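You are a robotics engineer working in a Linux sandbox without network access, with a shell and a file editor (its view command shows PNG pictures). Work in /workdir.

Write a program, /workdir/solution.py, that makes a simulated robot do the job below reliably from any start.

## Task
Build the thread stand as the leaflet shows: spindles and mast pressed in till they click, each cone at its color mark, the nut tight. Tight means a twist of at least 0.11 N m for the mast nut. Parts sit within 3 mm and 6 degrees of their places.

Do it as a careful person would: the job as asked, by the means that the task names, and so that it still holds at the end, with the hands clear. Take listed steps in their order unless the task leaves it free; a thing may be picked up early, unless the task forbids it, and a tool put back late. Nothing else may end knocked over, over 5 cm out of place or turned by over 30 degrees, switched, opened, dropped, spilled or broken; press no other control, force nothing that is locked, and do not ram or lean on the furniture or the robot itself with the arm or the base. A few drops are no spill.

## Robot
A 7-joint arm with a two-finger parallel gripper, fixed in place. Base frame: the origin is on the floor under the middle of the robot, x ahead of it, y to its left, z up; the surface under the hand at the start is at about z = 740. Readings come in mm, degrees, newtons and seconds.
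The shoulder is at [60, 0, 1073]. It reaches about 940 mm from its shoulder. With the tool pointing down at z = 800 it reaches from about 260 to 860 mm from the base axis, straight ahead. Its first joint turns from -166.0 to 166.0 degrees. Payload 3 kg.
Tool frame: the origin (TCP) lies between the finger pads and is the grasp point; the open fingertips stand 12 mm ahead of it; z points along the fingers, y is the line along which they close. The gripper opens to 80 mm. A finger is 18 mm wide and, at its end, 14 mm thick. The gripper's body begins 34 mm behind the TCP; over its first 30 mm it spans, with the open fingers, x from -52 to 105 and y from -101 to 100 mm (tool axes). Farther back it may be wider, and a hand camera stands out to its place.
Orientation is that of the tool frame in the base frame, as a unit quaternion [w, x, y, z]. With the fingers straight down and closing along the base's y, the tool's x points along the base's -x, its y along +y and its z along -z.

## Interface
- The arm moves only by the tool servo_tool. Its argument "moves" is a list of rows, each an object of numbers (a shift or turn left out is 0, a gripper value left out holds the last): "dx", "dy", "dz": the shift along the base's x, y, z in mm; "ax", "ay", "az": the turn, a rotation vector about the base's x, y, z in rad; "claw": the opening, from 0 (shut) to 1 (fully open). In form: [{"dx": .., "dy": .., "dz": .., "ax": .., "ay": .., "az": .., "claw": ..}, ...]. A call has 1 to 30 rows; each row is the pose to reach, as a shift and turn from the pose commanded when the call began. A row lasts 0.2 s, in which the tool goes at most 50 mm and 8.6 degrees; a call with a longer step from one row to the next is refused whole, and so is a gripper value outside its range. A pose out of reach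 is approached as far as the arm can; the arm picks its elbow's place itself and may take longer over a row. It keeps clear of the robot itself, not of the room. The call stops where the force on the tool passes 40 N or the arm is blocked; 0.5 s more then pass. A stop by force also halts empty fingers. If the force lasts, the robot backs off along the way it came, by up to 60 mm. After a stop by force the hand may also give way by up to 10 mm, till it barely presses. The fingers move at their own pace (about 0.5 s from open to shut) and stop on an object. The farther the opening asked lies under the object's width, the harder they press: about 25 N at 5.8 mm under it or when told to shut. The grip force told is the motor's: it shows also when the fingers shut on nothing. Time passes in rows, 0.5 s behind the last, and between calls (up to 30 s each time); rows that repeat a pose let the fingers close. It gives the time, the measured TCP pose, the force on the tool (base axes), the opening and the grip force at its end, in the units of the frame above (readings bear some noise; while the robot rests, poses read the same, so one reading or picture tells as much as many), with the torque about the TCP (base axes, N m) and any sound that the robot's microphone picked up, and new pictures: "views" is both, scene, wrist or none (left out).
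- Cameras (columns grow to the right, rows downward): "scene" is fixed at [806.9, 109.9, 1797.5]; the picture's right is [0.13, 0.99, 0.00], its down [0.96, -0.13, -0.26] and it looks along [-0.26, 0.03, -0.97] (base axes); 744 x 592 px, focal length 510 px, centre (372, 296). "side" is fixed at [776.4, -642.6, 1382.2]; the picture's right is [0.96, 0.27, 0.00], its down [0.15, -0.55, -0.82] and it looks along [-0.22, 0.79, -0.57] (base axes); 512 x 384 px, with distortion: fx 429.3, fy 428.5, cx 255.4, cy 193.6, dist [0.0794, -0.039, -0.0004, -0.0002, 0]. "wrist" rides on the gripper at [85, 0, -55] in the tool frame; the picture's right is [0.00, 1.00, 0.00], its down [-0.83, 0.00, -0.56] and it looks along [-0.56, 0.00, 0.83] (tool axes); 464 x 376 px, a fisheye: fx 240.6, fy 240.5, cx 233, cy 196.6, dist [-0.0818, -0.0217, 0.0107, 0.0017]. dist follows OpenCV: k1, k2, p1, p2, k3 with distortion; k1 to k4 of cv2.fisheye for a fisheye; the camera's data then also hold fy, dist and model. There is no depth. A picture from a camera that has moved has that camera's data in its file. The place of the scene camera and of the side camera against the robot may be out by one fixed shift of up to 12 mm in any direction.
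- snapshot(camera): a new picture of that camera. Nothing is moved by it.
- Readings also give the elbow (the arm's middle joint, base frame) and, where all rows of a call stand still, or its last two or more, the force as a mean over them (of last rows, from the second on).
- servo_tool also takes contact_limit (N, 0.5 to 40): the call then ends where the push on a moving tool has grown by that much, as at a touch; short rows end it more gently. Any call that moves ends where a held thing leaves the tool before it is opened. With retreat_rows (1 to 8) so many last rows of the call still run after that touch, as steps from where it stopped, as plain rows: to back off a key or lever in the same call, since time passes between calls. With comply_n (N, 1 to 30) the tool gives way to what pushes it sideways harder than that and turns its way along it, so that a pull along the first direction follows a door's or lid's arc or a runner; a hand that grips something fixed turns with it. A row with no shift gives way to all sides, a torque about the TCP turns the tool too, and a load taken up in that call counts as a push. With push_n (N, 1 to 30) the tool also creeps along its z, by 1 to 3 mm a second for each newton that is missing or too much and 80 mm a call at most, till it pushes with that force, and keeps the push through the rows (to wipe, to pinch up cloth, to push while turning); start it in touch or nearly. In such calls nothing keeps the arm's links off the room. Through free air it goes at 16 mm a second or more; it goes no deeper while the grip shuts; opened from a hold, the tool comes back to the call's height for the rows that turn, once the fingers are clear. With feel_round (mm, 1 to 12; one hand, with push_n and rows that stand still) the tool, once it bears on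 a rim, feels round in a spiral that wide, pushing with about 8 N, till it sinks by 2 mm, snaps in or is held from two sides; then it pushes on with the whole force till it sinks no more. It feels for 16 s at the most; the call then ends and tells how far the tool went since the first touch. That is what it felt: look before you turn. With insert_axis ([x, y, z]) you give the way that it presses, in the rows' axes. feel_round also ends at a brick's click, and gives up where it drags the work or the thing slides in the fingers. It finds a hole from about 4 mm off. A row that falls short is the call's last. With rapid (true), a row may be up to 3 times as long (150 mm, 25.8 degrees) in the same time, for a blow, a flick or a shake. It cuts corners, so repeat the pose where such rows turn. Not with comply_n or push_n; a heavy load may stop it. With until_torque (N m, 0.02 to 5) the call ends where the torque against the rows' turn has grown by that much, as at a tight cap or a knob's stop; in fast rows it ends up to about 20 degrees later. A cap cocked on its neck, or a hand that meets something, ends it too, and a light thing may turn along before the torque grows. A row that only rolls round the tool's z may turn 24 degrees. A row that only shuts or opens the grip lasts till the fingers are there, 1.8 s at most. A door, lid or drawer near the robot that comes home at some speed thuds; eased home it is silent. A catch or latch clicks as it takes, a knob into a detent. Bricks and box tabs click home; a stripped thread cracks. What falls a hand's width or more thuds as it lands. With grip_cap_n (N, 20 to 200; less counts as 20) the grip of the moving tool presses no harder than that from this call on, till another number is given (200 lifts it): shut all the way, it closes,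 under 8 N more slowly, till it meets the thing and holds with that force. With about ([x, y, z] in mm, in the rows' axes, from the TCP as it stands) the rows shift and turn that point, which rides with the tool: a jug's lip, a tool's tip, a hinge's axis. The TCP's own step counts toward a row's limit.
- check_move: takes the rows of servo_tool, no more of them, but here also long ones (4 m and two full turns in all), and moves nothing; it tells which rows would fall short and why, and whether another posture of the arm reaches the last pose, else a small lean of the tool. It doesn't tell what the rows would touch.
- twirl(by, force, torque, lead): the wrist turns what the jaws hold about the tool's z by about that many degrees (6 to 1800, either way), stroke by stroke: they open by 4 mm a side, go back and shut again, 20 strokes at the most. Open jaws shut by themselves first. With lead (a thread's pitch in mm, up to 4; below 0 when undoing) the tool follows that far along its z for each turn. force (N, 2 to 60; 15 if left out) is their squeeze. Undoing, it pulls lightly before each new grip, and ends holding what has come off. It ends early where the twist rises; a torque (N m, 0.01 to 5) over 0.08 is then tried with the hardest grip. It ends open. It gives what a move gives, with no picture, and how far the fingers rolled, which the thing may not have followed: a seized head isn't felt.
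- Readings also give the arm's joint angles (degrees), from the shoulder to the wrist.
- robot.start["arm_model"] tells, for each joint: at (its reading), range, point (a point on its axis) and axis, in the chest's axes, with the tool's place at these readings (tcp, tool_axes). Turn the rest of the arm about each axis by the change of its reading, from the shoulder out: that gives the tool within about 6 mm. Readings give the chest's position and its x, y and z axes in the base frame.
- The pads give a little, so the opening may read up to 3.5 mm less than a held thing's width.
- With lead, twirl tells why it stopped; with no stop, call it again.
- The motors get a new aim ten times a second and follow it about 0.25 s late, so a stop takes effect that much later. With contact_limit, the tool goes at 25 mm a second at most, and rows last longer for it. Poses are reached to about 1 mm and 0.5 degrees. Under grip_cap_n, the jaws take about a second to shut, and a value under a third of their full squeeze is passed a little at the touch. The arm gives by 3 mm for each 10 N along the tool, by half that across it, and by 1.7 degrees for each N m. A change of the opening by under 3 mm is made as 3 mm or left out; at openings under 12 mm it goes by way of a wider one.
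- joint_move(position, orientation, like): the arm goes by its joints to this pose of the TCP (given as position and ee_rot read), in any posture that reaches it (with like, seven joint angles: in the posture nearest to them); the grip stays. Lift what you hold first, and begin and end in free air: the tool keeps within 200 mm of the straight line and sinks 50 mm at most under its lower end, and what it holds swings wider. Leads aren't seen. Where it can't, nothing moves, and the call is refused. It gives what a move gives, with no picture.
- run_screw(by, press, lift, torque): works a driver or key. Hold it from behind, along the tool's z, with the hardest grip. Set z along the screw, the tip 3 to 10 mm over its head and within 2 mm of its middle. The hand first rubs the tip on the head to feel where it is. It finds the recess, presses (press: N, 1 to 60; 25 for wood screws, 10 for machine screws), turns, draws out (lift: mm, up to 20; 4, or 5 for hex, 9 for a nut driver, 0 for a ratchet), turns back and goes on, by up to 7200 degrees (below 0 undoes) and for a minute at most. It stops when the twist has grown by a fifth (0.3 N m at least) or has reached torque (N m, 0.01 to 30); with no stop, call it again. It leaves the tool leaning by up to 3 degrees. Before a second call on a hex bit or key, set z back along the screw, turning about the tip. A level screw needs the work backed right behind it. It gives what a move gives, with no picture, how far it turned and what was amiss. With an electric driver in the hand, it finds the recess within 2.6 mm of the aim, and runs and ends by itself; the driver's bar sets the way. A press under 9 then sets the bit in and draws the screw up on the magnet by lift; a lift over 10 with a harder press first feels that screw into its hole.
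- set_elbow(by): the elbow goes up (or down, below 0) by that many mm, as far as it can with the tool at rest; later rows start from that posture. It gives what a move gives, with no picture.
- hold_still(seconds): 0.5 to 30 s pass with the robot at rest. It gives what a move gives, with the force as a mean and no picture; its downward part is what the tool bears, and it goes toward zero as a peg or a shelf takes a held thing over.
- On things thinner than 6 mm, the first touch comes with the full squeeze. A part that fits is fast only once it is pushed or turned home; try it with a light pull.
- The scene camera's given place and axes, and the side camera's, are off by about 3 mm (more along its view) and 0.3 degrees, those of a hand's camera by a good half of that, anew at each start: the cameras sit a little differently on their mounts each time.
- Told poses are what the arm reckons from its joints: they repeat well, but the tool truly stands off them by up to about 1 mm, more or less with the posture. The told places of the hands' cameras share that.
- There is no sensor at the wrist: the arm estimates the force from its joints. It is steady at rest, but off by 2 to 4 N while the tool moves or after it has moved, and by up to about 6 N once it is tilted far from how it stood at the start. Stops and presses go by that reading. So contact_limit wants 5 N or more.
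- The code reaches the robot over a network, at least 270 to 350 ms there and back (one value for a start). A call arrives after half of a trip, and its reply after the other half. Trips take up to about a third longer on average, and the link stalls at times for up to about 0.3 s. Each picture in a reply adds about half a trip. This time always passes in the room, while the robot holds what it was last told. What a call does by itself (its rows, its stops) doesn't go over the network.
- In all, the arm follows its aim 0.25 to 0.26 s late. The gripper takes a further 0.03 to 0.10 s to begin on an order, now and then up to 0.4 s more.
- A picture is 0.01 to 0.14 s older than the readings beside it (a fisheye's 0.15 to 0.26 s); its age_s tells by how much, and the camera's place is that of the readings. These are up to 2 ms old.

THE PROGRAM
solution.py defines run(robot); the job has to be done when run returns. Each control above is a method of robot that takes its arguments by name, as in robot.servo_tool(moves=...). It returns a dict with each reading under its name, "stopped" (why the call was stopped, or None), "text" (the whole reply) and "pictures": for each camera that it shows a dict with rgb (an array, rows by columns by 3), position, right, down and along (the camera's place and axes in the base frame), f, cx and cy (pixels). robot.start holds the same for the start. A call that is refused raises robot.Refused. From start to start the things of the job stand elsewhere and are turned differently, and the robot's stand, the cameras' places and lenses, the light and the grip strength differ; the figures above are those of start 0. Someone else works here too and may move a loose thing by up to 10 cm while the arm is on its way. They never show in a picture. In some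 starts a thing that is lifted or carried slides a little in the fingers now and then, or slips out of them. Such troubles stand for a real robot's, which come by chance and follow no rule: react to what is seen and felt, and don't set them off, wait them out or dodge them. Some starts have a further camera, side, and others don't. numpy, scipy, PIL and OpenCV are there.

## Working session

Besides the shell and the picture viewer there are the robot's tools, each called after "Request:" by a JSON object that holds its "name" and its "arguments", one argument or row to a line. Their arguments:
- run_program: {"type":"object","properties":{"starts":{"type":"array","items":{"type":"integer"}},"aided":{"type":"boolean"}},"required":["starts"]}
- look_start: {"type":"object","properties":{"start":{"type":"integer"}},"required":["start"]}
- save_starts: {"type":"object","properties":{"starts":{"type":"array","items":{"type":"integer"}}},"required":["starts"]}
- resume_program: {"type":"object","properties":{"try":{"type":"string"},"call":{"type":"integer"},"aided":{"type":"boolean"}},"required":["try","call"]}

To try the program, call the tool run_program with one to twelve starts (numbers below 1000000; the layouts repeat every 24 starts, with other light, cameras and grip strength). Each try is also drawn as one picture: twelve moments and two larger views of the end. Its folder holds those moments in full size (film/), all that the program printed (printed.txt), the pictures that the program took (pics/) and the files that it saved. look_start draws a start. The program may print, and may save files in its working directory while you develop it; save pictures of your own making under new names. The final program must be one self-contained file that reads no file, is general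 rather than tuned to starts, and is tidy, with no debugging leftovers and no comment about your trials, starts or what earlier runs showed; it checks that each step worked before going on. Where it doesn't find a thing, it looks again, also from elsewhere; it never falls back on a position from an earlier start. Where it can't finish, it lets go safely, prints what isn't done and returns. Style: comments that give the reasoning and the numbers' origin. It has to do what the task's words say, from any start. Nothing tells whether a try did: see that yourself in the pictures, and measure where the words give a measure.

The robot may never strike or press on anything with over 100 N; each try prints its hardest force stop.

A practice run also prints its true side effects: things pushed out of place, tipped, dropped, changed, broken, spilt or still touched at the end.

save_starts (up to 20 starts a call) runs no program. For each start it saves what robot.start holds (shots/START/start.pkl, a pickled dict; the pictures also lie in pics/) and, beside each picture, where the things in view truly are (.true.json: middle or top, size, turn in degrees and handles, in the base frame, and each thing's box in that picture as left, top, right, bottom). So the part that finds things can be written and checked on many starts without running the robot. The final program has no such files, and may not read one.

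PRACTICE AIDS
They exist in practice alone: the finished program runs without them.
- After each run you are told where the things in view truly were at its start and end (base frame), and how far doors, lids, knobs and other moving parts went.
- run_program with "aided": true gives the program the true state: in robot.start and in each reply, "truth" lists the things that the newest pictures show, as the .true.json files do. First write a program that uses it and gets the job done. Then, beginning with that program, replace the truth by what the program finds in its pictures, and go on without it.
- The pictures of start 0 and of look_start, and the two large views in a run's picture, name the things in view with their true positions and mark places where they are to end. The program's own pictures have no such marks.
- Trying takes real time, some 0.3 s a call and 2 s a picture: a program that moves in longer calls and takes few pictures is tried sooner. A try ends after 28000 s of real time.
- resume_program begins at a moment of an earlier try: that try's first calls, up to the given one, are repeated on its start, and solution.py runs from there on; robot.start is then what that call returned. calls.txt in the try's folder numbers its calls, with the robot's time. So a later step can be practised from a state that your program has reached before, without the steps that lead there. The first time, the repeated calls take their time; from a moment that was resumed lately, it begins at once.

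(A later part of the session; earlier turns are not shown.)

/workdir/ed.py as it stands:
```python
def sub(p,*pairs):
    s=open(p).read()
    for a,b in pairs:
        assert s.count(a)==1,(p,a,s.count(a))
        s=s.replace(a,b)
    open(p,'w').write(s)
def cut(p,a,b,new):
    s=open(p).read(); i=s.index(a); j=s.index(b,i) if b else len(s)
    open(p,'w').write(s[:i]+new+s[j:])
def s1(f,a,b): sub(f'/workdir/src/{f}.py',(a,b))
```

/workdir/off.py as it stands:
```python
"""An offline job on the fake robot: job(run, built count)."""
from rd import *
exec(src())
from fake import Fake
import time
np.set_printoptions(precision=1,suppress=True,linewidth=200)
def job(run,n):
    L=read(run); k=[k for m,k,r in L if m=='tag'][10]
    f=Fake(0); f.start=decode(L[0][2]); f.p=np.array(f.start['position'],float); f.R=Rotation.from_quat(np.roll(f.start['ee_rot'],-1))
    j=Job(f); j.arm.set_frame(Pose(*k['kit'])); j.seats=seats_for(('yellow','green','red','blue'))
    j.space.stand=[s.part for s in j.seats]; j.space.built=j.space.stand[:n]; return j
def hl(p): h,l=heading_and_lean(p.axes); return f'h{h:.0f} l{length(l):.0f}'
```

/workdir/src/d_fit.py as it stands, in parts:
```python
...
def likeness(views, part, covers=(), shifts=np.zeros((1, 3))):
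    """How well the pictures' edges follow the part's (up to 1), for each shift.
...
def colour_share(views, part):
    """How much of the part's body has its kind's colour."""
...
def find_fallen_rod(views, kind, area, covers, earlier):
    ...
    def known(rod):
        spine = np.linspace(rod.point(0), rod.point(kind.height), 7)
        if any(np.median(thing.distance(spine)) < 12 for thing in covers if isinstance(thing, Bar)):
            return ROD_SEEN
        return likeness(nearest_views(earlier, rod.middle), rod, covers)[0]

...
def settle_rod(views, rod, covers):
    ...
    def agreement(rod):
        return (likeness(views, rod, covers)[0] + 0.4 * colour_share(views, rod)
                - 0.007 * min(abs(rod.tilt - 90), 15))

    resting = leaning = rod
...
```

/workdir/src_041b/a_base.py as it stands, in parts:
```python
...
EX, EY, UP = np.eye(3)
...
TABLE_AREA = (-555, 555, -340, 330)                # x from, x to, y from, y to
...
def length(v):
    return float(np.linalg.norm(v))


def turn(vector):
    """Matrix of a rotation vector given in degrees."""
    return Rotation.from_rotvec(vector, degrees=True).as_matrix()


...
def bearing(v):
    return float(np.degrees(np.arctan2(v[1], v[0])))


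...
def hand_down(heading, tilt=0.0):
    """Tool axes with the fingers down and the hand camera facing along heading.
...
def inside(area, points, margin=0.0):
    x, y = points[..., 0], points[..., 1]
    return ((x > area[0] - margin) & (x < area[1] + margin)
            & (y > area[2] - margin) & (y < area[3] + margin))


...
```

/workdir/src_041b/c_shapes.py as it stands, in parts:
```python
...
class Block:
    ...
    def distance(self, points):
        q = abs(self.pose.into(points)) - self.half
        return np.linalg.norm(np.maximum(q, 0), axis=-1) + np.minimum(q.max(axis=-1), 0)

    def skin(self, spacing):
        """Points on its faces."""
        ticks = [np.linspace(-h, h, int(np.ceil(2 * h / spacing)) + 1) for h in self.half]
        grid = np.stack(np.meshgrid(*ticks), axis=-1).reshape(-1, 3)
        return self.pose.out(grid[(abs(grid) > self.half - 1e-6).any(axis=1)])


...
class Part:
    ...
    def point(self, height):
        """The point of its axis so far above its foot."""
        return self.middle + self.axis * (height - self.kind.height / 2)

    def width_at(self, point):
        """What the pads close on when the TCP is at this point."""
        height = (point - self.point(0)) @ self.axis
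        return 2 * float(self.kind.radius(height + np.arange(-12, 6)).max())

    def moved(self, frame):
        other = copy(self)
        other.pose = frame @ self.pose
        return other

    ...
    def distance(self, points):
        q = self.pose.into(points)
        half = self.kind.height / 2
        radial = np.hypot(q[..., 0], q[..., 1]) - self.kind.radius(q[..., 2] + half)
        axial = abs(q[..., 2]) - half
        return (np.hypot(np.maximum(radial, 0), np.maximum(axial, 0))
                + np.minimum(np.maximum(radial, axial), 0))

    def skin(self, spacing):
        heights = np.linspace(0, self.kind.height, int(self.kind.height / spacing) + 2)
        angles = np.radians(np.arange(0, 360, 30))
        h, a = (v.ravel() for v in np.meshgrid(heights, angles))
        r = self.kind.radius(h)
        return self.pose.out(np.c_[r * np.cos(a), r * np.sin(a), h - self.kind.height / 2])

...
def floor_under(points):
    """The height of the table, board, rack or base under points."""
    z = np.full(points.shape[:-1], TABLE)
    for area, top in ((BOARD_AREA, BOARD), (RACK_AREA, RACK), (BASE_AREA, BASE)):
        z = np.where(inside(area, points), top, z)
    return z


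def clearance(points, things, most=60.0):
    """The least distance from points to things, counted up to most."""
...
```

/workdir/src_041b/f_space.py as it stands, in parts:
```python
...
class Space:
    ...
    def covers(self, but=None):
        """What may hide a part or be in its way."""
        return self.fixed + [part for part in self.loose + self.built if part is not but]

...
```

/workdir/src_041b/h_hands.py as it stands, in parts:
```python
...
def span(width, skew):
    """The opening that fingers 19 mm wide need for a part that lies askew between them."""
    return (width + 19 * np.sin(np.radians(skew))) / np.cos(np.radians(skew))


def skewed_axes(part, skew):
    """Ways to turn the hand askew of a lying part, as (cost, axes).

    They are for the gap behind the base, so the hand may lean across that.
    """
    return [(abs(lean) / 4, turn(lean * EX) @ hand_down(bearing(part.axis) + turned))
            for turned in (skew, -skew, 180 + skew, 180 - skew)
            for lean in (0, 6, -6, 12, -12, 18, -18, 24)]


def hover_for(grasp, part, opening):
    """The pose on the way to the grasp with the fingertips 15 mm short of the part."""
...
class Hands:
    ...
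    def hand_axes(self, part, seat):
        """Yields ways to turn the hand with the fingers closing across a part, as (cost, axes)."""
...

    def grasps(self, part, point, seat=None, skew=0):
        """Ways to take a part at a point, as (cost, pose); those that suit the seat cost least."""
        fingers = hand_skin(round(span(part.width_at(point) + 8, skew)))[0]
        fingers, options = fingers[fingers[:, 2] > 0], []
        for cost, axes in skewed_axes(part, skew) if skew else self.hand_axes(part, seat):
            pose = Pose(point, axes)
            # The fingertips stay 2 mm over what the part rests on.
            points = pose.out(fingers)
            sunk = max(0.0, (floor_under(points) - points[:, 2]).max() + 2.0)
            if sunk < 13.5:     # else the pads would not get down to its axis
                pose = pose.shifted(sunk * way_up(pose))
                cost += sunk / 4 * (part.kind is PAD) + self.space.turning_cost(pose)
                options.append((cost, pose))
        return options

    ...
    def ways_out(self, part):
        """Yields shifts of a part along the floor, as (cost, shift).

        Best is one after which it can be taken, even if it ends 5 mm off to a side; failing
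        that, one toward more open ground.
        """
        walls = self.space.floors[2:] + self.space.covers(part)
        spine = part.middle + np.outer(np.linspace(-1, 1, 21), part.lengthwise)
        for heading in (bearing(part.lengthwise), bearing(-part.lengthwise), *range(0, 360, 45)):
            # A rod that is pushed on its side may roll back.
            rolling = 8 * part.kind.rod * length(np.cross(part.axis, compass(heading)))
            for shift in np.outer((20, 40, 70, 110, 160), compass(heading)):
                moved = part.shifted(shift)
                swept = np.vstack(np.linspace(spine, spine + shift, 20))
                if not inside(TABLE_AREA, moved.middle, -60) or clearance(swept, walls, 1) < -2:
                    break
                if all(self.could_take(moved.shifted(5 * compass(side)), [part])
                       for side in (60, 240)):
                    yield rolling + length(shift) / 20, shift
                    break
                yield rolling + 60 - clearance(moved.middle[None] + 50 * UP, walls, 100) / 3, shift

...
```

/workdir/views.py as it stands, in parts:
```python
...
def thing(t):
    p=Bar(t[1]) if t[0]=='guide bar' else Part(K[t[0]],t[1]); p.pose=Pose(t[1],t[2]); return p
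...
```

```bash
cd /workdir; cat > /tmp/p.py <<'EOF'
from ed import *
s1('d_fit','''        return (likeness(views, rod, covers)[0] + 0.4 * colour_share(views, rod)
                - 0.007 * min(abs(rod.tilt - 90), 15))
''','''        skin = rod.skin(8)
        sunk = np.mean(skin[:, 2] < floor_under(skin) - 1)
        return (likeness(views, rod, covers)[0] + 0.4 * colour_share(views, rod)
                - 0.5 * sunk - 0.007 * min(abs(rod.tilt - 90), 15))
''')
s1('h_hands','''def skewed_axes(part, skew):
    """Ways to turn the hand askew of a lying part, as (cost, axes).

    They are for the gap behind the base, so the hand may lean across that.
    """
    return [(abs(lean) / 4, turn(lean * EX) @ hand_down(bearing(part.axis) + turned))
            for turned in (skew, -skew, 180 + skew, 180 - skew)
            for lean in (0, 6, -6, 12, -12, 18, -18, 24)]


''','')
s1('h_hands','''    def grasps(self, part, point, seat=None, skew=0):
''','''    def skewed_axes(self, part, point, skew):
        """Yields ways to turn the hand askew of a lying part, as (cost, axes).

        They are for the gap behind the base, so the hand may lean across that. Both fingers
        have to meet the part well short of its ends, and it needs room to turn with them.
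        """
        aside = span(part.kind.width, skew) / 2 * np.sin(np.radians(skew))
        if length(point - part.middle) + aside + 20 > length(part.lengthwise):
            return
        walls = self.space.floors[2:] + self.space.covers(part)
        for angle in (skew, -skew):
            if clearance(part.turned(0.7 * angle * UP, point).spine(), walls, 1) > -2:
                for lean, flip in product((0, 6, -6, 12, -12, 18, -18, 24), (0, 180)):
                    axes = turn(lean * EX) @ hand_down(bearing(part.axis) + angle + flip)
                    yield abs(lean) / 4, axes

    def grasps(self, part, point, seat=None, skew=0):
''')
s1('h_hands','''        for cost, axes in skewed_axes(part, skew) if skew else self.hand_axes(part, seat):
''','''        ways = self.skewed_axes(part, point, skew) if skew else self.hand_axes(part, seat)
        for cost, axes in ways:
''')
s1('h_hands','''        spine = part.middle + np.outer(np.linspace(-1, 1, 21), part.lengthwise)
''','''        least = clearance(part.spine(), walls, 0) - 2       # it may be seen a little inside a wall
''')
s1('h_hands','''                swept = np.vstack(np.linspace(spine, spine + shift, 20))
                if not inside(TABLE_AREA, moved.middle, -60) or clearance(swept, walls, 1) < -2:
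''','''                swept = np.vstack(np.linspace(part.spine(), moved.spine(), 20))
                if not inside(TABLE_AREA, moved.middle, -60) or clearance(swept, walls, 1) < least:
''')
s1('d_fit','''        spine = np.linspace(rod.point(0), rod.point(kind.height), 7)
        if any(np.median(thing.distance(spine)) < 12 for thing in covers if isinstance(thing, Bar)):
''','''        if any(np.median(bar.distance(rod.spine())) < 12 for bar in covers if isinstance(bar, Bar)):
''')
s1('c_shapes','''    def width_at(self, point):
        """''','''    def spine(self):
        """Points along its length."""
        return self.middle + np.outer(np.linspace(-1, 1, 21), self.lengthwise)

    def width_at(self, point):
        """''') if False else None
EOF
python3 - < /tmp/p.py; sed -n 78,125p src/c_shapes.py; grep -n "class Slab" -A26 src/c_shapes.py
```

```text
    @classmethod
    def standing(cls, kind, foot):
        return cls(kind, np.asarray(foot, float) + UP * kind.height / 2)

    @property
    def middle(self):
        return self.pose.origin

    @property
    def axis(self):
        return self.pose.axes[:, 2]

    @property
    def tilt(self):
        return angle_between(self.axis, UP)

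    @property
    def lengthwise(self):
        """The vector from its middle to one end."""
        return self.axis * self.kind.height / 2

    def point(self, height):
        """The point of its axis so far above its foot."""
        return self.middle + self.axis * (height - self.kind.height / 2)

    def width_at(self, point):
        """What the pads close on when the TCP is at this point."""
        height = (point - self.point(0)) @ self.axis
        return 2 * float(self.kind.radius(height + np.arange(-12, 6)).max())

    def moved(self, frame):
        other = copy(self)
        other.pose = frame @ self.pose
        return other

    def shifted(self, by):
        return self.moved(IDENTITY.shifted(by))

    def turned(self, vector, pivot):
        return self.moved(IDENTITY.turned(vector, pivot))

    def distance(self, points):
        q = self.pose.into(points)
        half = self.kind.height / 2
        radial = np.hypot(q[..., 0], q[..., 1]) - self.kind.radius(q[..., 2] + half)
        axial = abs(q[..., 2]) - half
        return (np.hypot(np.maximum(radial, 0), np.maximum(axial, 0))
172:class Slab(Part):
173-    """A long flat part with rounded corners and with holes. Its pose has x along it."""
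174-
175-    KIND = BLOCK = HOLES = RADII = CORNER = None
176-    LIT_TOP = False     # whether its top face stands out from its sides in any light
177-
178-    def __init__(self, middle, heading=0.0):
179-        super().__init__(self.KIND, middle)
180-        self.pose, self.extent = Pose(middle, turn(UP * heading)), length(self.BLOCK.half)
181-
182-    @property
183-    def lengthwise(self):
184-        return self.pose.axes[:, 0] * self.BLOCK.half[0]
185-
186-    def distance(self, points):
187-        return self.BLOCK.distance(self.pose.into(points))
188-
189-    def skin(self, spacing):
190-        return self.pose.out(self.BLOCK.skin(spacing))
191-
192-    def outline(self, eye):
193-        eye, half, spacing, rows = self.pose.into(eye), self.BLOCK.half, self.extent / 26, []
194-        for along, side, level in product((0, 1), (-1, 1), (-1, 1)):
195-            in_sight = int(side * eye[1 - along] > half[1 - along]) + int(level * eye[2] > half[2])
196-            bold = in_sight == 1 or (level > 0 and self.LIT_TOP)
197-            straight = half[along] - self.CORNER
198-            for t in np.arange(-straight, straight + 0.1, spacing / (1 + 2 * along)):
```

```bash
cd /workdir && ls && wc -l src/*.py && cat build.sh && cat ed.py && grep -n "spine" src/*.py && grep -n "def width_at" -B12 -A10 src/c_shapes.py
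```

```text
build.sh
cal0.npy
cam.py
dev_wrap.py
ds.py
ed.py
fake.py
final_027.py
gap.py
held.py
lay.py
lg.py
lib0.py
meas.py
mkodd.py
mkres.py
mont.py
odd.py
off.py
pics
probe_twirl.py
prof.py
r20.py
rd.py
runs
shots
show.py
show.sh
sl.sh
sm.sh
solution.py
src
src_014b
src_019
src_020
src_023
src_025
src_026
src_027
src_036
src_038
src_041
src_041b
st.py
start0
t.py
t2.py
t3.py
tail_cm.py
tail_data.py
tail_inj.py
tail_inj2.py
tail_res.py
tail_x.py
v
views.py
   153 src/a_base.py
   203 src/b_view.py
   292 src/c_shapes.py
   519 src/d_fit.py
   299 src/e_arm.py
   276 src/f_space.py
   287 src/g_eyes.py
   534 src/h_hands.py
   321 src/i_job.py
     4 src/z_run.py
  2888 total
#!/bin/bash
# build.sh final | build.sh dev [tail.py]
cd /workdir
if [ "$1" = final ]; then cat src/*.py > solution.py; else cat src/*.py dev_wrap.py $2 > solution.py; fi
python3 -c "import ast;ast.parse(open('/workdir/solution.py').read())" && wc -l solution.py
python3 -m pyflakes solution.py 2>/dev/null
def sub(p,*pairs):
    s=open(p).read()
    for a,b in pairs:
        assert s.count(a)==1,(p,a,s.count(a))
        s=s.replace(a,b)
    open(p,'w').write(s)
def cut(p,a,b,new):
    s=open(p).read(); i=s.index(a); j=s.index(b,i) if b else len(s)
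    open(p,'w').write(s[:i]+new+s[j:])
def s1(f,a,b): sub(f'/workdir/src/{f}.py',(a,b))
src/d_fit.py:436:        if any(np.median(bar.distance(rod.spine())) < 12 for bar in covers if isinstance(bar, Bar)):
src/d_fit.py:474:    spine = rod.middle * [1, 1, 0] + np.outer(along, way)
src/d_fit.py:475:    columns = spine[:, None] + np.outer(np.arange(TABLE, TABLE + 70), UP)
src/d_fit.py:477:    tops = floor_under(spine + 3 * np.array([EX, -EX, EY, -EY])[:, None]).min(axis=0)
src/h_hands.py:174:            if clearance(part.turned(0.7 * angle * UP, point).spine(), walls, 1) > -2:
src/h_hands.py:468:        least = clearance(part.spine(), walls, 0) - 2       # it may be seen a little inside a wall
src/h_hands.py:474:                swept = np.vstack(np.linspace(part.spine(), moved.spine(), 20))
92-    def tilt(self):
93-        return angle_between(self.axis, UP)
94-
95-    @property
96-    def lengthwise(self):
97-        """The vector from its middle to one end."""
98-        return self.axis * self.kind.height / 2
99-
100-    def point(self, height):
101-        """The point of its axis so far above its foot."""
102-        return self.middle + self.axis * (height - self.kind.height / 2)
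103-
104:    def width_at(self, point):
105-        """What the pads close on when the TCP is at this point."""
106-        height = (point - self.point(0)) @ self.axis
107-        return 2 * float(self.kind.radius(height + np.arange(-12, 6)).max())
108-
109-    def moved(self, frame):
110-        other = copy(self)
111-        other.pose = frame @ self.pose
112-        return other
113-
114-    def shifted(self, by):
```

```bash
cd /workdir && python3 - <<'E'
from ed import *
s1('c_shapes','''    def width_at(self, point):
        """What the pads close on when the TCP is at this point."""
        height = (point - self.point(0)) @ self.axis
''','''    def spine(self):
        """Points along its length."""
        return self.middle + np.outer(np.linspace(-1, 1, 21), self.lengthwise)

    def width_at(self, point):
        """What the pads close on when the TCP is at this point."""
        height = (point - self.point(0)) @ self.axis
''')
E
./build.sh final; cat /tmp/four.py; cat gap.py; awk 'length>100' src/*.py
```

```text
2892 solution.py
from views import *
import time
for run,a,b in (('041_start187',775,792),('041_start178',1048,1063),('041_start177',132,144),('041_start177',340,349)):
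    job0,earlier=views_of(run,20,52); t=time.time()
    job,views=views_of(run,a,b); job.eyes.earlier=earlier; kind=job.lost.kind
    job.space.loose=[p for p in job.space.loose if not(p.kind is kind and p.tilt>20)]; covers=job.space.covers()
    print(run,[(D(p),likeness(nearest_views(views,p.middle),p,covers)[0],colour_share(nearest_views(views,p.middle),p)) for p in job.eyes.new_parts(views,around(job.lost,190),kind)],time.time()-t)
from off import *
import sys
which,seed=sys.argv[1],int(sys.argv[2])
j=job('025_start147',{'mast':17,'cone':16,'bar0':0,'bar':18}[which]); j.space.loose=[]
j.space.travel(Pose([0,-200,1050],hand_down(90)))
kind={'mast':UPPER_MAST,'cone':CONES['blue']}.get(which,BAR)
seat=j.seat_of(kind)
rng=np.random.default_rng(seed); res=[]
tilt,h=min(kind.rests,key=lambda r:abs(r[0]-90))
while len(res)<int(sys.argv[3]):
    if kind is BAR:
        y=rng.uniform(-52,22); p=Bar([rng.uniform(-30,30),y,753 if y<-25 else 765],rng.uniform(-6,6))
        if not res: p=Bar([-13.6,-38.5,753.3],3.3)
        if clearance(p.shifted(4.1*UP*(y>-25)).skin(5),j.space.covers()+j.space.floors[2:],5)<0: continue
    else:
        p=Part(kind,[rng.uniform(-170,170),rng.uniform(-57,28),BOARD+h],tilted(tilt,rng.uniform(0,360)))
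        if clearance(p.skin(5),j.space.covers()+j.space.floors[2:],5)<0: continue
    j.space.loose=[p]; t=time.time()
    try: g=j.hands.choose_grasp(p,seat); r='grasp'
    except Blocked:
        r='NONE'; without=copy(j.space); without.loose=[]
        for c,start,shift,top in islice(j.space.ranked(j.hands.shoves(p),0,p),150):
            way=line(start,start.shifted(shift),10)
            if all(without.room(q,0)>0 for q in way) and j.arm.reaches(way)[0].all(): r=f'shove {shift} top {top} cost {c:.0f} {hl(start)}'; break
    res.append(r)
    if r!='grasp' or kind is BAR: print(p.middle[:2],round(bearing(p.lengthwise)),r,r=='grasp' and (p.pose.into(g[0].origin),hl(g[0])),round(time.time()-t),flush=True)
print({k:sum(r.startswith(k) for r in res) for k in('grasp','shove','NONE')})
```

```bash
cd /workdir && cat src/h_hands.py
```

```text
# ---------------------------------------------------------------------------- handling parts

# How far the hand can lie over before it meets a table that its fingertips are near: with the
# camera underneath (a slant above 0), and the other way.
FLATTEST = (-58.0, 33.0)


def righting_lean(kind):
    """A lean from which a part still drops back on its foot: half of that at which it tips."""
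    return 0.0 if kind.rod else 0.55 * np.degrees(np.arctan2(kind.radii[0], 0.45 * kind.height))


def slant_of(part, axes):
    """The angle between the fingers and the part's axis, signed as the tilt of hand_down."""
    return float(np.degrees(np.arctan2(-part.axis @ axes[:, 0], -part.axis @ axes[:, 2])))


def grip_point(part):
    """Where a part is gripped; a fallen one far enough from its top for the whole pad."""
    kind = part.kind
    return part.point(kind.grip if part.tilt < 35 else min(kind.grip, kind.height - 6))


def makeshift_points(part):
    """Other places at which a long part can be gripped, from its middle outward."""
    reach = length(part.lengthwise) - 12
    offsets = sorted(np.linspace(-reach, reach, 9), key=abs) if reach > 20 else []
    return [part.middle + offset * unit(part.lengthwise) for offset in offsets]


def skews(part):
    """Angles off square at which the fingers may close on a part. A lying one turns with them."""
    return (0, 20, 35, 50, 60) if 60 < part.tilt < 120 and part.kind is not PAD else (0,)


def span(width, skew):
    """The opening that fingers 19 mm wide need for a part that lies askew between them."""
    return (width + 19 * np.sin(np.radians(skew))) / np.cos(np.radians(skew))


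def hover_for(grasp, part, opening):
    """The pose on the way to the grasp with the fingertips 15 mm short of the part."""
    up = way_up(grasp)
    near = part.skin(8)
    near = near[np.linalg.norm(np.cross(near - grasp.origin, up), axis=1) < 45]
    fingers = grasp.out(hand_skin(round(opening))[0])
    return grasp.shifted(up * ((near @ up).max() - (fingers @ up).min() + 15))


def squared(load, opening):
    """A part in the tool's frame once the pads have centred it and squared it to their faces."""
    if load.kind is BAR:
        across = load.pose.axes[:, 1]
        axes, pinch = turn(swing(across, EY * np.sign(across[1]))), load.middle
    else:
        axes = turn(swing(load.axis, load.axis * [1, 0, 1]))
        height = np.clip((4 * UP - load.point(0)) @ load.axis, 0, load.kind.height)
        pinch = load.point(height)
    load = load.moved(Pose(pinch * [1, 0, 1] - axes @ pinch, axes))
    if load.kind is PAD:
        load.pose = Pose(load.middle, np.column_stack([np.cross(EY, load.axis), EY, load.axis]))
        load.squash = (opening - 0.5) / PAD.width
    return load


def at_rest(part):
    """How a part comes to rest that is let go just over the floor."""
    floor = floor_under(part.middle)
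    if part.kind is BAR:
        return Bar([*part.middle[:2], floor + BAR.height / 2], bearing(part.pose.axes[:, 0]))
    if not part.kind.rod and part.tilt <= righting_lean(part.kind) + 3:
        return Part.standing(part.kind, [*part.point(0)[:2], floor])
    tilt, height = min(part.kind.rests, key=lambda rest: abs(rest[0] - 90))
    return Part(part.kind, [*part.middle[:2], floor + height], tilted(tilt, bearing(part.axis)))


def holding(load, target):
    """The hand's poses that put the held part at the target, turned every way round."""
    spins = (0, 180) if load.kind is BAR else range(0, 360, 15)
    return [target.pose @ Pose(np.zeros(3), turn(UP * spin)) @ load.pose.inverse()
            for spin in spins]


# Slants at which a part may go to its seat. The nut has to turn about the fingers' axis, and
# the hold on a pad or holder is too short to aim it from the side.
SLANTS = {NUT: (-8, 8), PAD: (-25, 25), HOLDER: (-25, 31)}
ANY_SLANT = (-100, 55)


class Blocked(Failed):
    """There is no room for the hand at a part."""

    def __init__(self, part):
        super().__init__("the hand can't get at it")
        self.part = part


class Hands:
    """Picks parts up, carries them and lets them go."""

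    def __init__(self, space, eyes):
        self.space, self.eyes, self.arm = space, eyes, space.arm
        self.width = 0.0        # of the held part, where it is gripped
        self.makeshift = False  # whether the hold is only good for moving it to a better place

    def placings(self, seat, load):
        """The hand's poses that bring a load to its seat, as (cost, pose, how far short of it).

        The hand's body meets the spindle's top before a pad or holder is down, so those
        slide the rest of the way.
        """
        low, high = SLANTS.get(seat.kind, ANY_SLANT)
        if not low < slant_of(load, np.eye(3)) < high:
            return []
        return [(short / 6 + self.space.turning_cost(pose), pose.shifted(short * UP), short)
                for pose in holding(load, seat.part)
                for short in range(0, {PAD: 46, HOLDER: 52}.get(seat.kind, 1), 3)]

    @lru_cache(maxsize=None)
    def placeable(self, seat, slant):
        """Whether a part that is held at this slant can go straight to the seat."""
        part = seat.part
        load = part.moved(Pose(part.point(part.kind.grip), hand_down(0, slant)).inverse())
        return any(self.space.ranked(self.placings(seat, load), part.kind.width + 10, seat.onto,
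                                     seat.entry + 20))

    def hand_axes(self, part, seat):
        """Yields ways to turn the hand with the fingers closing across a part, as (cost, axes)."""
        if part.kind is BAR:    # rolled by about 16 degrees, the hand fits behind the bare base
            for roll, side, heading in product((0, 6, 11, 16, 17.5, 19, 24), (1, -1), (0, 180)):
                yield roll ** 2 / 25, part.pose.axes @ turn(side * roll * EX) @ hand_down(heading)
            return
        frame = turn(swing(UP, part.axis)) if part.tilt > 3 else np.eye(3)
        if part.tilt > 170:
            frame = turn(180 * EX)
        first = bearing(part.axis) if 8 < part.tilt < 170 else 0
        if 35 < part.tilt < 145:    # the fingers come down on both sides, or rolled off a wall
            spins = [s + roll for s in (0, 180) for roll in (0, 8, -8, 20, -20, 35, -35)]
        else:
            spins = range(0, 360, 15)
        slants = range(-50, 51, 10) if part.tilt < 8 else range(-175, 181, 5)
        for slant, spin in product(slants, spins):
            axes = frame @ hand_down(first + spin, slant)
            tilt, roll = angle_between(axes[:, 2], -UP), abs(90 - angle_between(axes[:, 1], UP))
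            if tilt > 60 or (part.tilt < 35 and abs(slant) > 60):
                continue
            left = abs(slant - np.clip(slant, *FLATTEST))       # its lean if it is stood down
            if seat and self.placeable(seat, slant):
                cost = abs(slant) / 5 + tilt / 30
            elif left <= righting_lean(part.kind):
                cost = 22 + left / 4 + tilt / 15
            elif part.tilt > 145:       # it has to be laid on its side first
                cost = 40 + left / 4
            else:       # a rod can go by way of the rack if the hand can stand it up
                can_stand = ANY_SLANT[0] < slant < ANY_SLANT[1]
                cost = 40 + tilt / 10 + 6 * (part.kind.rod and not can_stand)
            if part.kind.rod and part.tilt > 35:    # a tilted finger has only its corner down
                cost += (tilt / 12) ** 2
            yield cost + roll / 4 * (part.tilt > 35), axes

    def skewed_axes(self, part, point, skew):
        """Yields ways to turn the hand askew of a lying part, as (cost, axes).

        They are for the gap behind the base, so the hand may lean across that. Both fingers
        have to meet the part well short of its ends, and it needs room to turn with them.
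        """
        aside = span(part.kind.width, skew) / 2 * np.sin(np.radians(skew))
        if length(point - part.middle) + aside + 20 > length(part.lengthwise):
            return
        walls = self.space.floors[2:] + self.space.covers(part)
        for angle in (skew, -skew):
            if clearance(part.turned(0.7 * angle * UP, point).spine(), walls, 1) > -2:
                for lean, flip in product((0, 6, -6, 12, -12, 18, -18, 24), (0, 180)):
                    axes = turn(lean * EX) @ hand_down(bearing(part.axis) + angle + flip)
                    yield abs(lean) / 4, axes

    def grasps(self, part, point, seat=None, skew=0):
        """Ways to take a part at a point, as (cost, pose); those that suit the seat cost least."""
        fingers = hand_skin(round(span(part.width_at(point) + 8, skew)))[0]
        fingers, options = fingers[fingers[:, 2] > 0], []
        ways = self.skewed_axes(part, point, skew) if skew else self.hand_axes(part, seat)
        for cost, axes in ways:
            pose = Pose(point, axes)
            # The fingertips stay 2 mm over what the part rests on.
            points = pose.out(fingers)
            sunk = max(0.0, (floor_under(points) - points[:, 2]).max() + 2.0)
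            if sunk < 13.5:     # else the pads would not get down to its axis
                pose = pose.shifted(sunk * way_up(pose))
                cost += sunk / 4 * (part.kind is PAD) + self.space.turning_cost(pose)
                options.append((cost, pose))
        return options

    def choose_grasp(self, part, seat):
        """The best grasp and the opening for it: 18 mm more than the part, less where it's tight.

        A long part whose right place is out of reach is gripped anywhere, askew if need be.
        """
        right = grip_point(part)
        for skew, point in product(skews(part), [right, *makeshift_points(part)]):
            self.width, self.makeshift = part.width_at(point), point is not right or skew > 0
            options = self.grasps(part, point, None if self.makeshift else seat, skew)
            openings = [span(self.width + spare, skew) for spare in ((8,) if skew else (18, 9))]
            choices = [(option[0] - opening / 5, option[1], opening)
                       for opening in openings if opening < 80
                       for option in [self.space.best(options, opening, part)] if option]
            if choices:
                return min(choices, key=lambda choice: choice[0])[1:]
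        raise Blocked(part)

    def take(self, part, seat):
        """Looks at a part twice, goes down to it by touch, grips it and lifts it.

        The hold is chosen to suit the seat, if there is one.
        """
        arm, space, eyes = self.arm, self.space, self.eyes
        grasp = self.choose_grasp(part, seat)[0]
        part, views = eyes.look_at(part, heading_and_lean(grasp.axes)[0])
        for tries_left in (2, 1, 0):
            grasp, opening = self.choose_grasp(part, seat)
            hover = hover_for(grasp, part, opening)
            if arm.misses(hover) < 8:
                break
            space.travel(hover, opening)
            if tries_left:      # it may have been moved meanwhile
                part = eyes.look_again(part, views)
        arm.go(hover, opening=opening)
        if arm.feel(grasp, 7, 6) and length(arm.pose.origin - grasp.origin) > 3:
            arm.go(hover)
            eyes.forget(part, "the hand met something on its way down")
        if part.kind.rod and grasp.origin[2] - floor_under(grasp.origin) < 19:
            # A lying rod is so thin that the fingertips have to be all but on the floor.
            self.skim_floor()
        gripped, closed_at = self.clamp(part.kind), arm.opening
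        # A wall may keep a part askew between the fingers till it is lifted.
        if not (gripped or self.makeshift and self.width < closed_at < opening - 8):
            arm.grip(opening)
            arm.go(hover)
            if likeness([arm.look()], part, space.covers(part))[0] > ROD_SEEN and closed_at < 3:
                eyes.mirages.append(part)
            eyes.forget(part, f"the fingers closed to {closed_at:.0f} mm")
        space.loose.remove(part)
        space.load = squared(part.moved(arm.pose.inverse()), arm.opening)
        # What was lying may swing down between the pads, so it is lifted by its length. A rod
        # has to leave its hole even if it slides through the pads, or it would drag the board.
        lying = part.tilt > 35 and part.kind.height > 60
        lift = part.kind.height if lying else 45 if part.kind.rod else 25
        arm.go(arm.aim.shifted(lift * way_up(grasp)), 10)
        if lying:
            eyes.check_load()

    def skim_floor(self):
        """Lowers the fingertips onto the floor just under them and lifts them off it again."""
        self.arm.feel(self.arm.aim.shifted(-5 * UP), 5, 1)
        self.arm.follow([self.arm.aim.shifted(0.8 * UP)] * 2)

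    def clamp(self, kind):
        """Closes the fingers. True if they stop on something of the part's width."""
        # Foam is pinched by 14 mm, which holds it with about 8 N. It may spring off the pads
        # at the first touch, which ends the call early.
        for _ in range(3):
            if not self.arm.grip(PAD.width - 14 if kind is PAD else 0):
                break
        return self.holds(kind)

    def holds(self, kind):
        least = max(self.width - (17 if kind is PAD else 9), 3)
        return self.arm.squeeze > 2.5 and least < self.arm.opening < self.width + 5

    def bring(self, seat):
        """Carries the held part to hang over its seat.

        Gives the hand's pose at the seat, and how far short of that it has to let go; None
        if the part can't be put there with this hold.
        """
        arm, space = self.arm, self.space
        if self.makeshift:
            return None
        for _ in range(3):
            option = space.best(self.placings(seat, space.load), self.width + 10, seat.onto,
                                seat.entry + 20)
            if option is None:
                return None
            goal = option[1].shifted(-option[2] * UP)
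            spin = seat.part.pose.inverse() @ goal @ space.load.pose
            space.travel(goal.shifted((seat.entry + 20) * UP))
            if not self.holds(seat.kind):
                raise Slipped("the fingers are empty")
            self.eyes.follow_base(*self.eyes.check_load())
            better = seat.part.pose @ spin @ space.load.pose.inverse()
            if (length(better.origin - goal.origin) < 4
                    and length(turn_between(goal.axes, better.axes)) < 4):
                break
        arm.go(better.shifted((seat.entry + 5) * UP), 10)
        return better, option[2]

    def let_go(self):
        """Takes any push off, opens by 6 mm a side and rises clear of the part."""
        arm = self.arm
        if arm.misses(arm.aim) > 1:
            arm.follow([arm.pose] * 2)
        self.space.load = None
        arm.follow([arm.aim] * 3, self.width + 11)
        arm.go(arm.aim.shifted(45 * way_up(arm.aim)))

    def into_hole(self, goal):
        """Lowers the held rod into the hole under it by touch. True if it clicks."""
        arm, space = self.arm, self.space
        if not arm.lower(goal.shifted(-2 * UP), 7, HOLE_DEPTH - 3) and not arm.clicked:
            # The touch tells a slide from a swing, which look alike to the camera.
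            early = arm.above(goal) - HOLE_DEPTH
            if early > 4:
                space.load = space.load.shifted(-early * space.load.axis)
                raise Failed("it has slid in the fingers")
            arm.feel_round(12)
            if not arm.clicked and arm.above(goal) > HOLE_DEPTH - 3:
                raise Failed("it did not find its hole")
        return arm.clicked

    def swing_bar(self, square, angle):
        """Brings a bar that is turned about its stud by an angle back to its square pose.

        The fingers lead it with 1 mm of play a side, as a firm grip would pull on the mast.
        """
        arm, space, stud = self.arm, copy(self.space), square.middle
        bar = square.turned(angle * UP, stud)
        space.built = [bar if part is square else part for part in space.built]
        holds = [Pose([x, 0, 2], hand_down(heading)) for x in (-75, 75) for heading in (0, 180)]
        option = space.best([(space.turning_cost(bar.pose @ hold)
                              + space.turning_cost(square.pose @ hold), bar.pose @ hold)
                             for hold in holds], BAR.width + 24, bar)
        if option is None:
            raise Failed("the hand can't get at the guide bar")
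        space.travel(option[1].shifted(30 * UP), BAR.width + 24)
        self.width = BAR.width + 2
        if not arm.feel(option[1], 6):
            arm.grip(self.width)
            arm.circle(stud, -angle, 5)
        self.let_go()

    def stand_in_rack(self):
        """Puts the held rod in a free hole of the rack. False if this hold doesn't allow it."""
        space = self.space
        for mouth in RACK_HOLES[::-1]:
            seat = Seat(Part.standing(space.load.kind, mouth - HOLE_DEPTH * UP))
            brought = clearance(seat.part.skin(10), space.loose, 6) > 5 and self.bring(seat)
            if brought:
                self.into_hole(brought[0])
                self.let_go()
                space.loose.append(seat.part)
                return True
        return False

    def free_spots(self, reach, radius, avoid):
        """Level places for a part, as (cost, point on the floor).

        The part extends by the vector reach both ways from its middle, and by radius round that.
        """
        spots = np.array([[x, y, 0.0] for x in range(-490, 491, 20) for y in range(-300, -30, 20)])
        spots[:, 2] = floor_under(spots)
        body = spots[:, None] + np.outer(np.linspace(-1, 1, 5), reach) + 6 * UP
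        rim = body[:, :, None] + (radius + 10) * np.array([compass(a) for a in range(0, 360, 45)])
        things = self.space.floors[2:] + self.space.covers()
        room = np.min([thing.distance(body) for thing in things], axis=(0, 2)) - radius
        free = (np.ptp(floor_under(rim), axis=(1, 2)) == 0) & (room > 20)
        if avoid is not None:
            free &= avoid.distance(spots) > 150
        # A short way means less chance to slip. From the board, a part has farther to roll
        # before it falls off the table.
        cost = (np.linalg.norm((spots - self.arm.aim.origin)[:, :2], axis=1) / 120
                - np.minimum(room, 110) / 25 + 5 * ~inside(BOARD_AREA, spots, -30)
                + abs(np.linalg.norm((spots - self.arm.shoulder)[:, :2], axis=1) - 540) / 100)
        return [(cost[i], spots[i]) for i in np.argsort(cost) if free[i]][:60:2]

    def beds(self, kind, avoid):
        """Places to lay a part down, as (cost, point on the floor, heading of its top).

        To stand it up, the hand has to take it again while leaning over toward its top.
        """
        retakes = [(cost, Pose(spot + (kind.grip - kind.height / 2) * compass(top) + 25 * UP,
                               hand_down(top + 180, 25)), spot, top)
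                   for top in range(0, 360, 30)
                   for cost, spot in self.free_spots(kind.height / 2 * compass(top),
                                                     kind.width / 2, avoid)]
        return [(cost, spot, top)
                for cost, _, spot, top in islice(self.space.ranked(retakes, kind.width + 18), 40)]

    def resting_options(self, avoid):
        """Poses of the hand that stand the held part down or else lay it down, as (cost, pose)."""
        load = self.space.load
        kind, skin, options = load.kind, load.skin(8), []
        slant = slant_of(load, np.eye(3))
        spots, beds = self.free_spots(np.zeros(3), kind.width / 2, avoid), self.beds(kind, avoid)
        for tilt in {*np.arange(-55, 56, 5.0), float(np.clip(slant, -58, 58))}:
            lean = wrap(slant - tilt)
            off_level = abs(abs(lean) - 92)
            if abs(lean) <= righting_lean(kind) and not kind.rod:
                places = [(cost + abs(lean) / 5, spot, heading)
                          for (cost, spot), heading in product(spots, range(0, 360, 15))]
            elif off_level < 38:
                places = [(cost + 20 + off_level / 3 + abs(tilt) / 10, spot, top + 180 * (lean < 0))
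                          for cost, spot, top in beds]
            else:
                continue
            for cost, spot, heading in places:
                axes = hand_down(heading, tilt)
                offset = [*(axes @ load.middle)[:2], (skin @ axes[2]).min()]
                options.append((cost, Pose(spot - offset, axes)))
        return options

    def parking_options(self):
        """Poses of the hand that lay the bar on the table beside the board."""
        options = []
        for x, y in product((-500, -475, 475, 500), (-190, -150, -110, -70)):
            bar = Bar([x, y, TABLE + 4], 90)
            room = clearance(bar.skin(20), self.space.covers(), 70)
            away = length((bar.middle - self.arm.shoulder)[:2])
            options += [(-room / 10 + abs(away - 520) / 150 + self.space.turning_cost(pose), pose)
                        for pose in holding(self.space.load, bar) if room > 15]
        return options

    def set_down(self, avoid=None, well_held=True):
        """Puts the held part on a free spot, well away from a part that is to be avoided."""
        arm, space = self.arm, self.space
        if space.load.kind.rod and well_held and self.stand_in_rack():
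            return
        options = self.parking_options() if space.load.kind is BAR else self.resting_options(avoid)
        # Where the fingertips stand out under the part, it drops the last few millimetres.
        option = space.best([(cost + drop / 2, pose.shifted(drop * UP))
                             for cost, pose in options for drop in (0, 2.5, 5, 8)],
                            self.width + 10)
        if option is None:
            raise Failed("there is no room to set it down")
        space.travel(option[1].shifted(18 * UP))
        arm.feel(option[1].shifted(-1 * UP), 5, 3)
        part = space.load.moved(arm.pose)
        space.snags.append(arm.pose)        # if it has to be set down once more, then otherwise
        self.let_go()
        space.loose.append(at_rest(part))

    def could_take(self, part, without):
        """Whether the hand could get at a part if some loose ones weren't there."""
        space = copy(self.space)
        space.loose = [other for other in space.loose if other not in without]
        return any(any(space.ranked(self.grasps(part, point), part.kind.width + 9, part))
                   for point in [grip_point(part), *makeshift_points(part)[5:7]])

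    def make_room(self, part):
        """Moves a neighbour that keeps the hand from a part; if there is none, pushes the part."""
        gaps = {other: clearance(other.skin(12), [part], 110) for other in self.space.loose
                if other is not part and not other.kind.rod}
        near = sorted((other for other in gaps if gaps[other] < 110), key=gaps.get)
        for count, other in enumerate(near, 1):
            if self.could_take(part, near[:count]) and self.could_take(other, []):
                self.take(other, None)
                self.set_down(avoid=part)
                return
        self.shove(part)

    def ways_out(self, part):
        """Yields shifts of a part along the floor, as (cost, shift).

        Best is one after which it can be taken, even if it ends 5 mm off to a side; failing
        that, one toward more open ground.
        """
        walls = self.space.floors[2:] + self.space.covers(part)
        least = clearance(part.spine(), walls, 0) - 2       # it may be seen a little inside a wall
        for heading in (bearing(part.lengthwise), bearing(-part.lengthwise), *range(0, 360, 45)):
            # A rod that is pushed on its side may roll back.
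            rolling = 8 * part.kind.rod * length(np.cross(part.axis, compass(heading)))
            for shift in np.outer((20, 40, 70, 110, 160), compass(heading)):
                moved = part.shifted(shift)
                swept = np.vstack(np.linspace(part.spine(), moved.spine(), 20))
                if not inside(TABLE_AREA, moved.middle, -60) or clearance(swept, walls, 1) < least:
                    break
                if all(self.could_take(moved.shifted(5 * compass(side)), [part])
                       for side in (60, 240)):
                    yield rolling + length(shift) / 20, shift
                    break
                yield rolling + 60 - clearance(moved.middle[None] + 50 * UP, walls, 100) / 3, shift

    def shoves(self, part):
        """Yields ways to shift a part, as (cost, the hand's first pose, shift, by its top).

        Where there is no room behind it, the fingertips can still draw it along by its top;
        a rod only lengthwise, as it would roll out from under them.
        """
        skin, fingers, tops = part.skin(6), hand_skin(0)[0], {}
        for share in (0, -0.6, 0.6):
            column = part.middle + share * part.lengthwise + np.outer(np.arange(0, 150, 0.5), UP)
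            tops[share] = column[(part.distance(column) > 3).argmax()]
        for cost, shift in self.ways_out(part):
            way, side = unit(shift), np.cross(UP, unit(shift))
            drawn = not part.kind.rod or abs(way @ part.axis) > 0.95
            in_lane = skin[abs((skin - part.middle) @ side) < 20]
            rear = part.middle + way * ((in_lane - part.middle) @ way).min()
            for turned, tilt in product((0, 90, 180, 270), (0, 8, -8, 16, -16, 30, -30)):
                axes = hand_down(bearing(way) + turned, tilt)
                tips = fingers @ axes.T
                lowest = tips[tips[:, 2] < tips[:, 2].min() + 0.5].mean(axis=0)
                tips = tips[tips[:, 2] < lowest[2] + min(part.kind.width, 20)]
                effort = cost + abs(tilt) / 6 + self.space.turning_cost(Pose(rear, axes))
                for share, top in tops.items() if drawn else ():
                    yield effort + 8 + 5 * abs(share), Pose(top - lowest, axes), shift, True
                for aside in (0, 5, -5, 9, -9):
                    tip = way * ((tips @ way).max() + 4) + side * ((tips @ side).mean() + aside)
                    z = floor_under(part.middle) + 2 - lowest[2]
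                    yield effort + abs(aside) / 4, Pose(rear - tip, axes).at_height(z), shift, False

    def shove(self, part):
        """Shifts a part along the floor with shut fingers. It has to be looked for afterward."""
        arm, space = self.arm, self.space
        self.eyes.doubt(part)
        without = copy(space)
        without.loose = [other for other in space.loose if other is not part]
        for _, start, shift, by_top in islice(space.ranked(self.shoves(part), 0, part), 150):
            way = line(start, start.shifted(shift), 10)
            if (all(without.room(pose, 0) > 0 for pose in way) and arm.reaches(way)[0].all()
                    and space.can_get_to(start, 0, 40)):
                break
        else:
            self.eyes.forget(part, "the hand can't get at it")
        space.travel(start.shifted(40 * UP), 0)
        if by_top and arm.feel(start.shifted(-8 * UP), 5, 3):
            # The arm gives by 2 mm for some 6 N.
            arm.follow(line(arm.aim.shifted(-2 * UP), arm.aim.shifted(shift - 2 * UP), 4))
        elif not (by_top or arm.feel(start, 7, 6)):
            self.skim_floor()
            arm.feel(arm.aim.shifted(shift + 4 * unit(shift)), 10, 5)
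        pushed = self.eyes.renew(part, part.shifted((arm.aim.origin - start.origin) * [1, 1, 0]))
        arm.go(arm.aim.shifted(40 * UP - 4 * unit(shift)))
        arm.grip(40)
        self.eyes.forget(pushed, "it was pushed out of a tight place")
```

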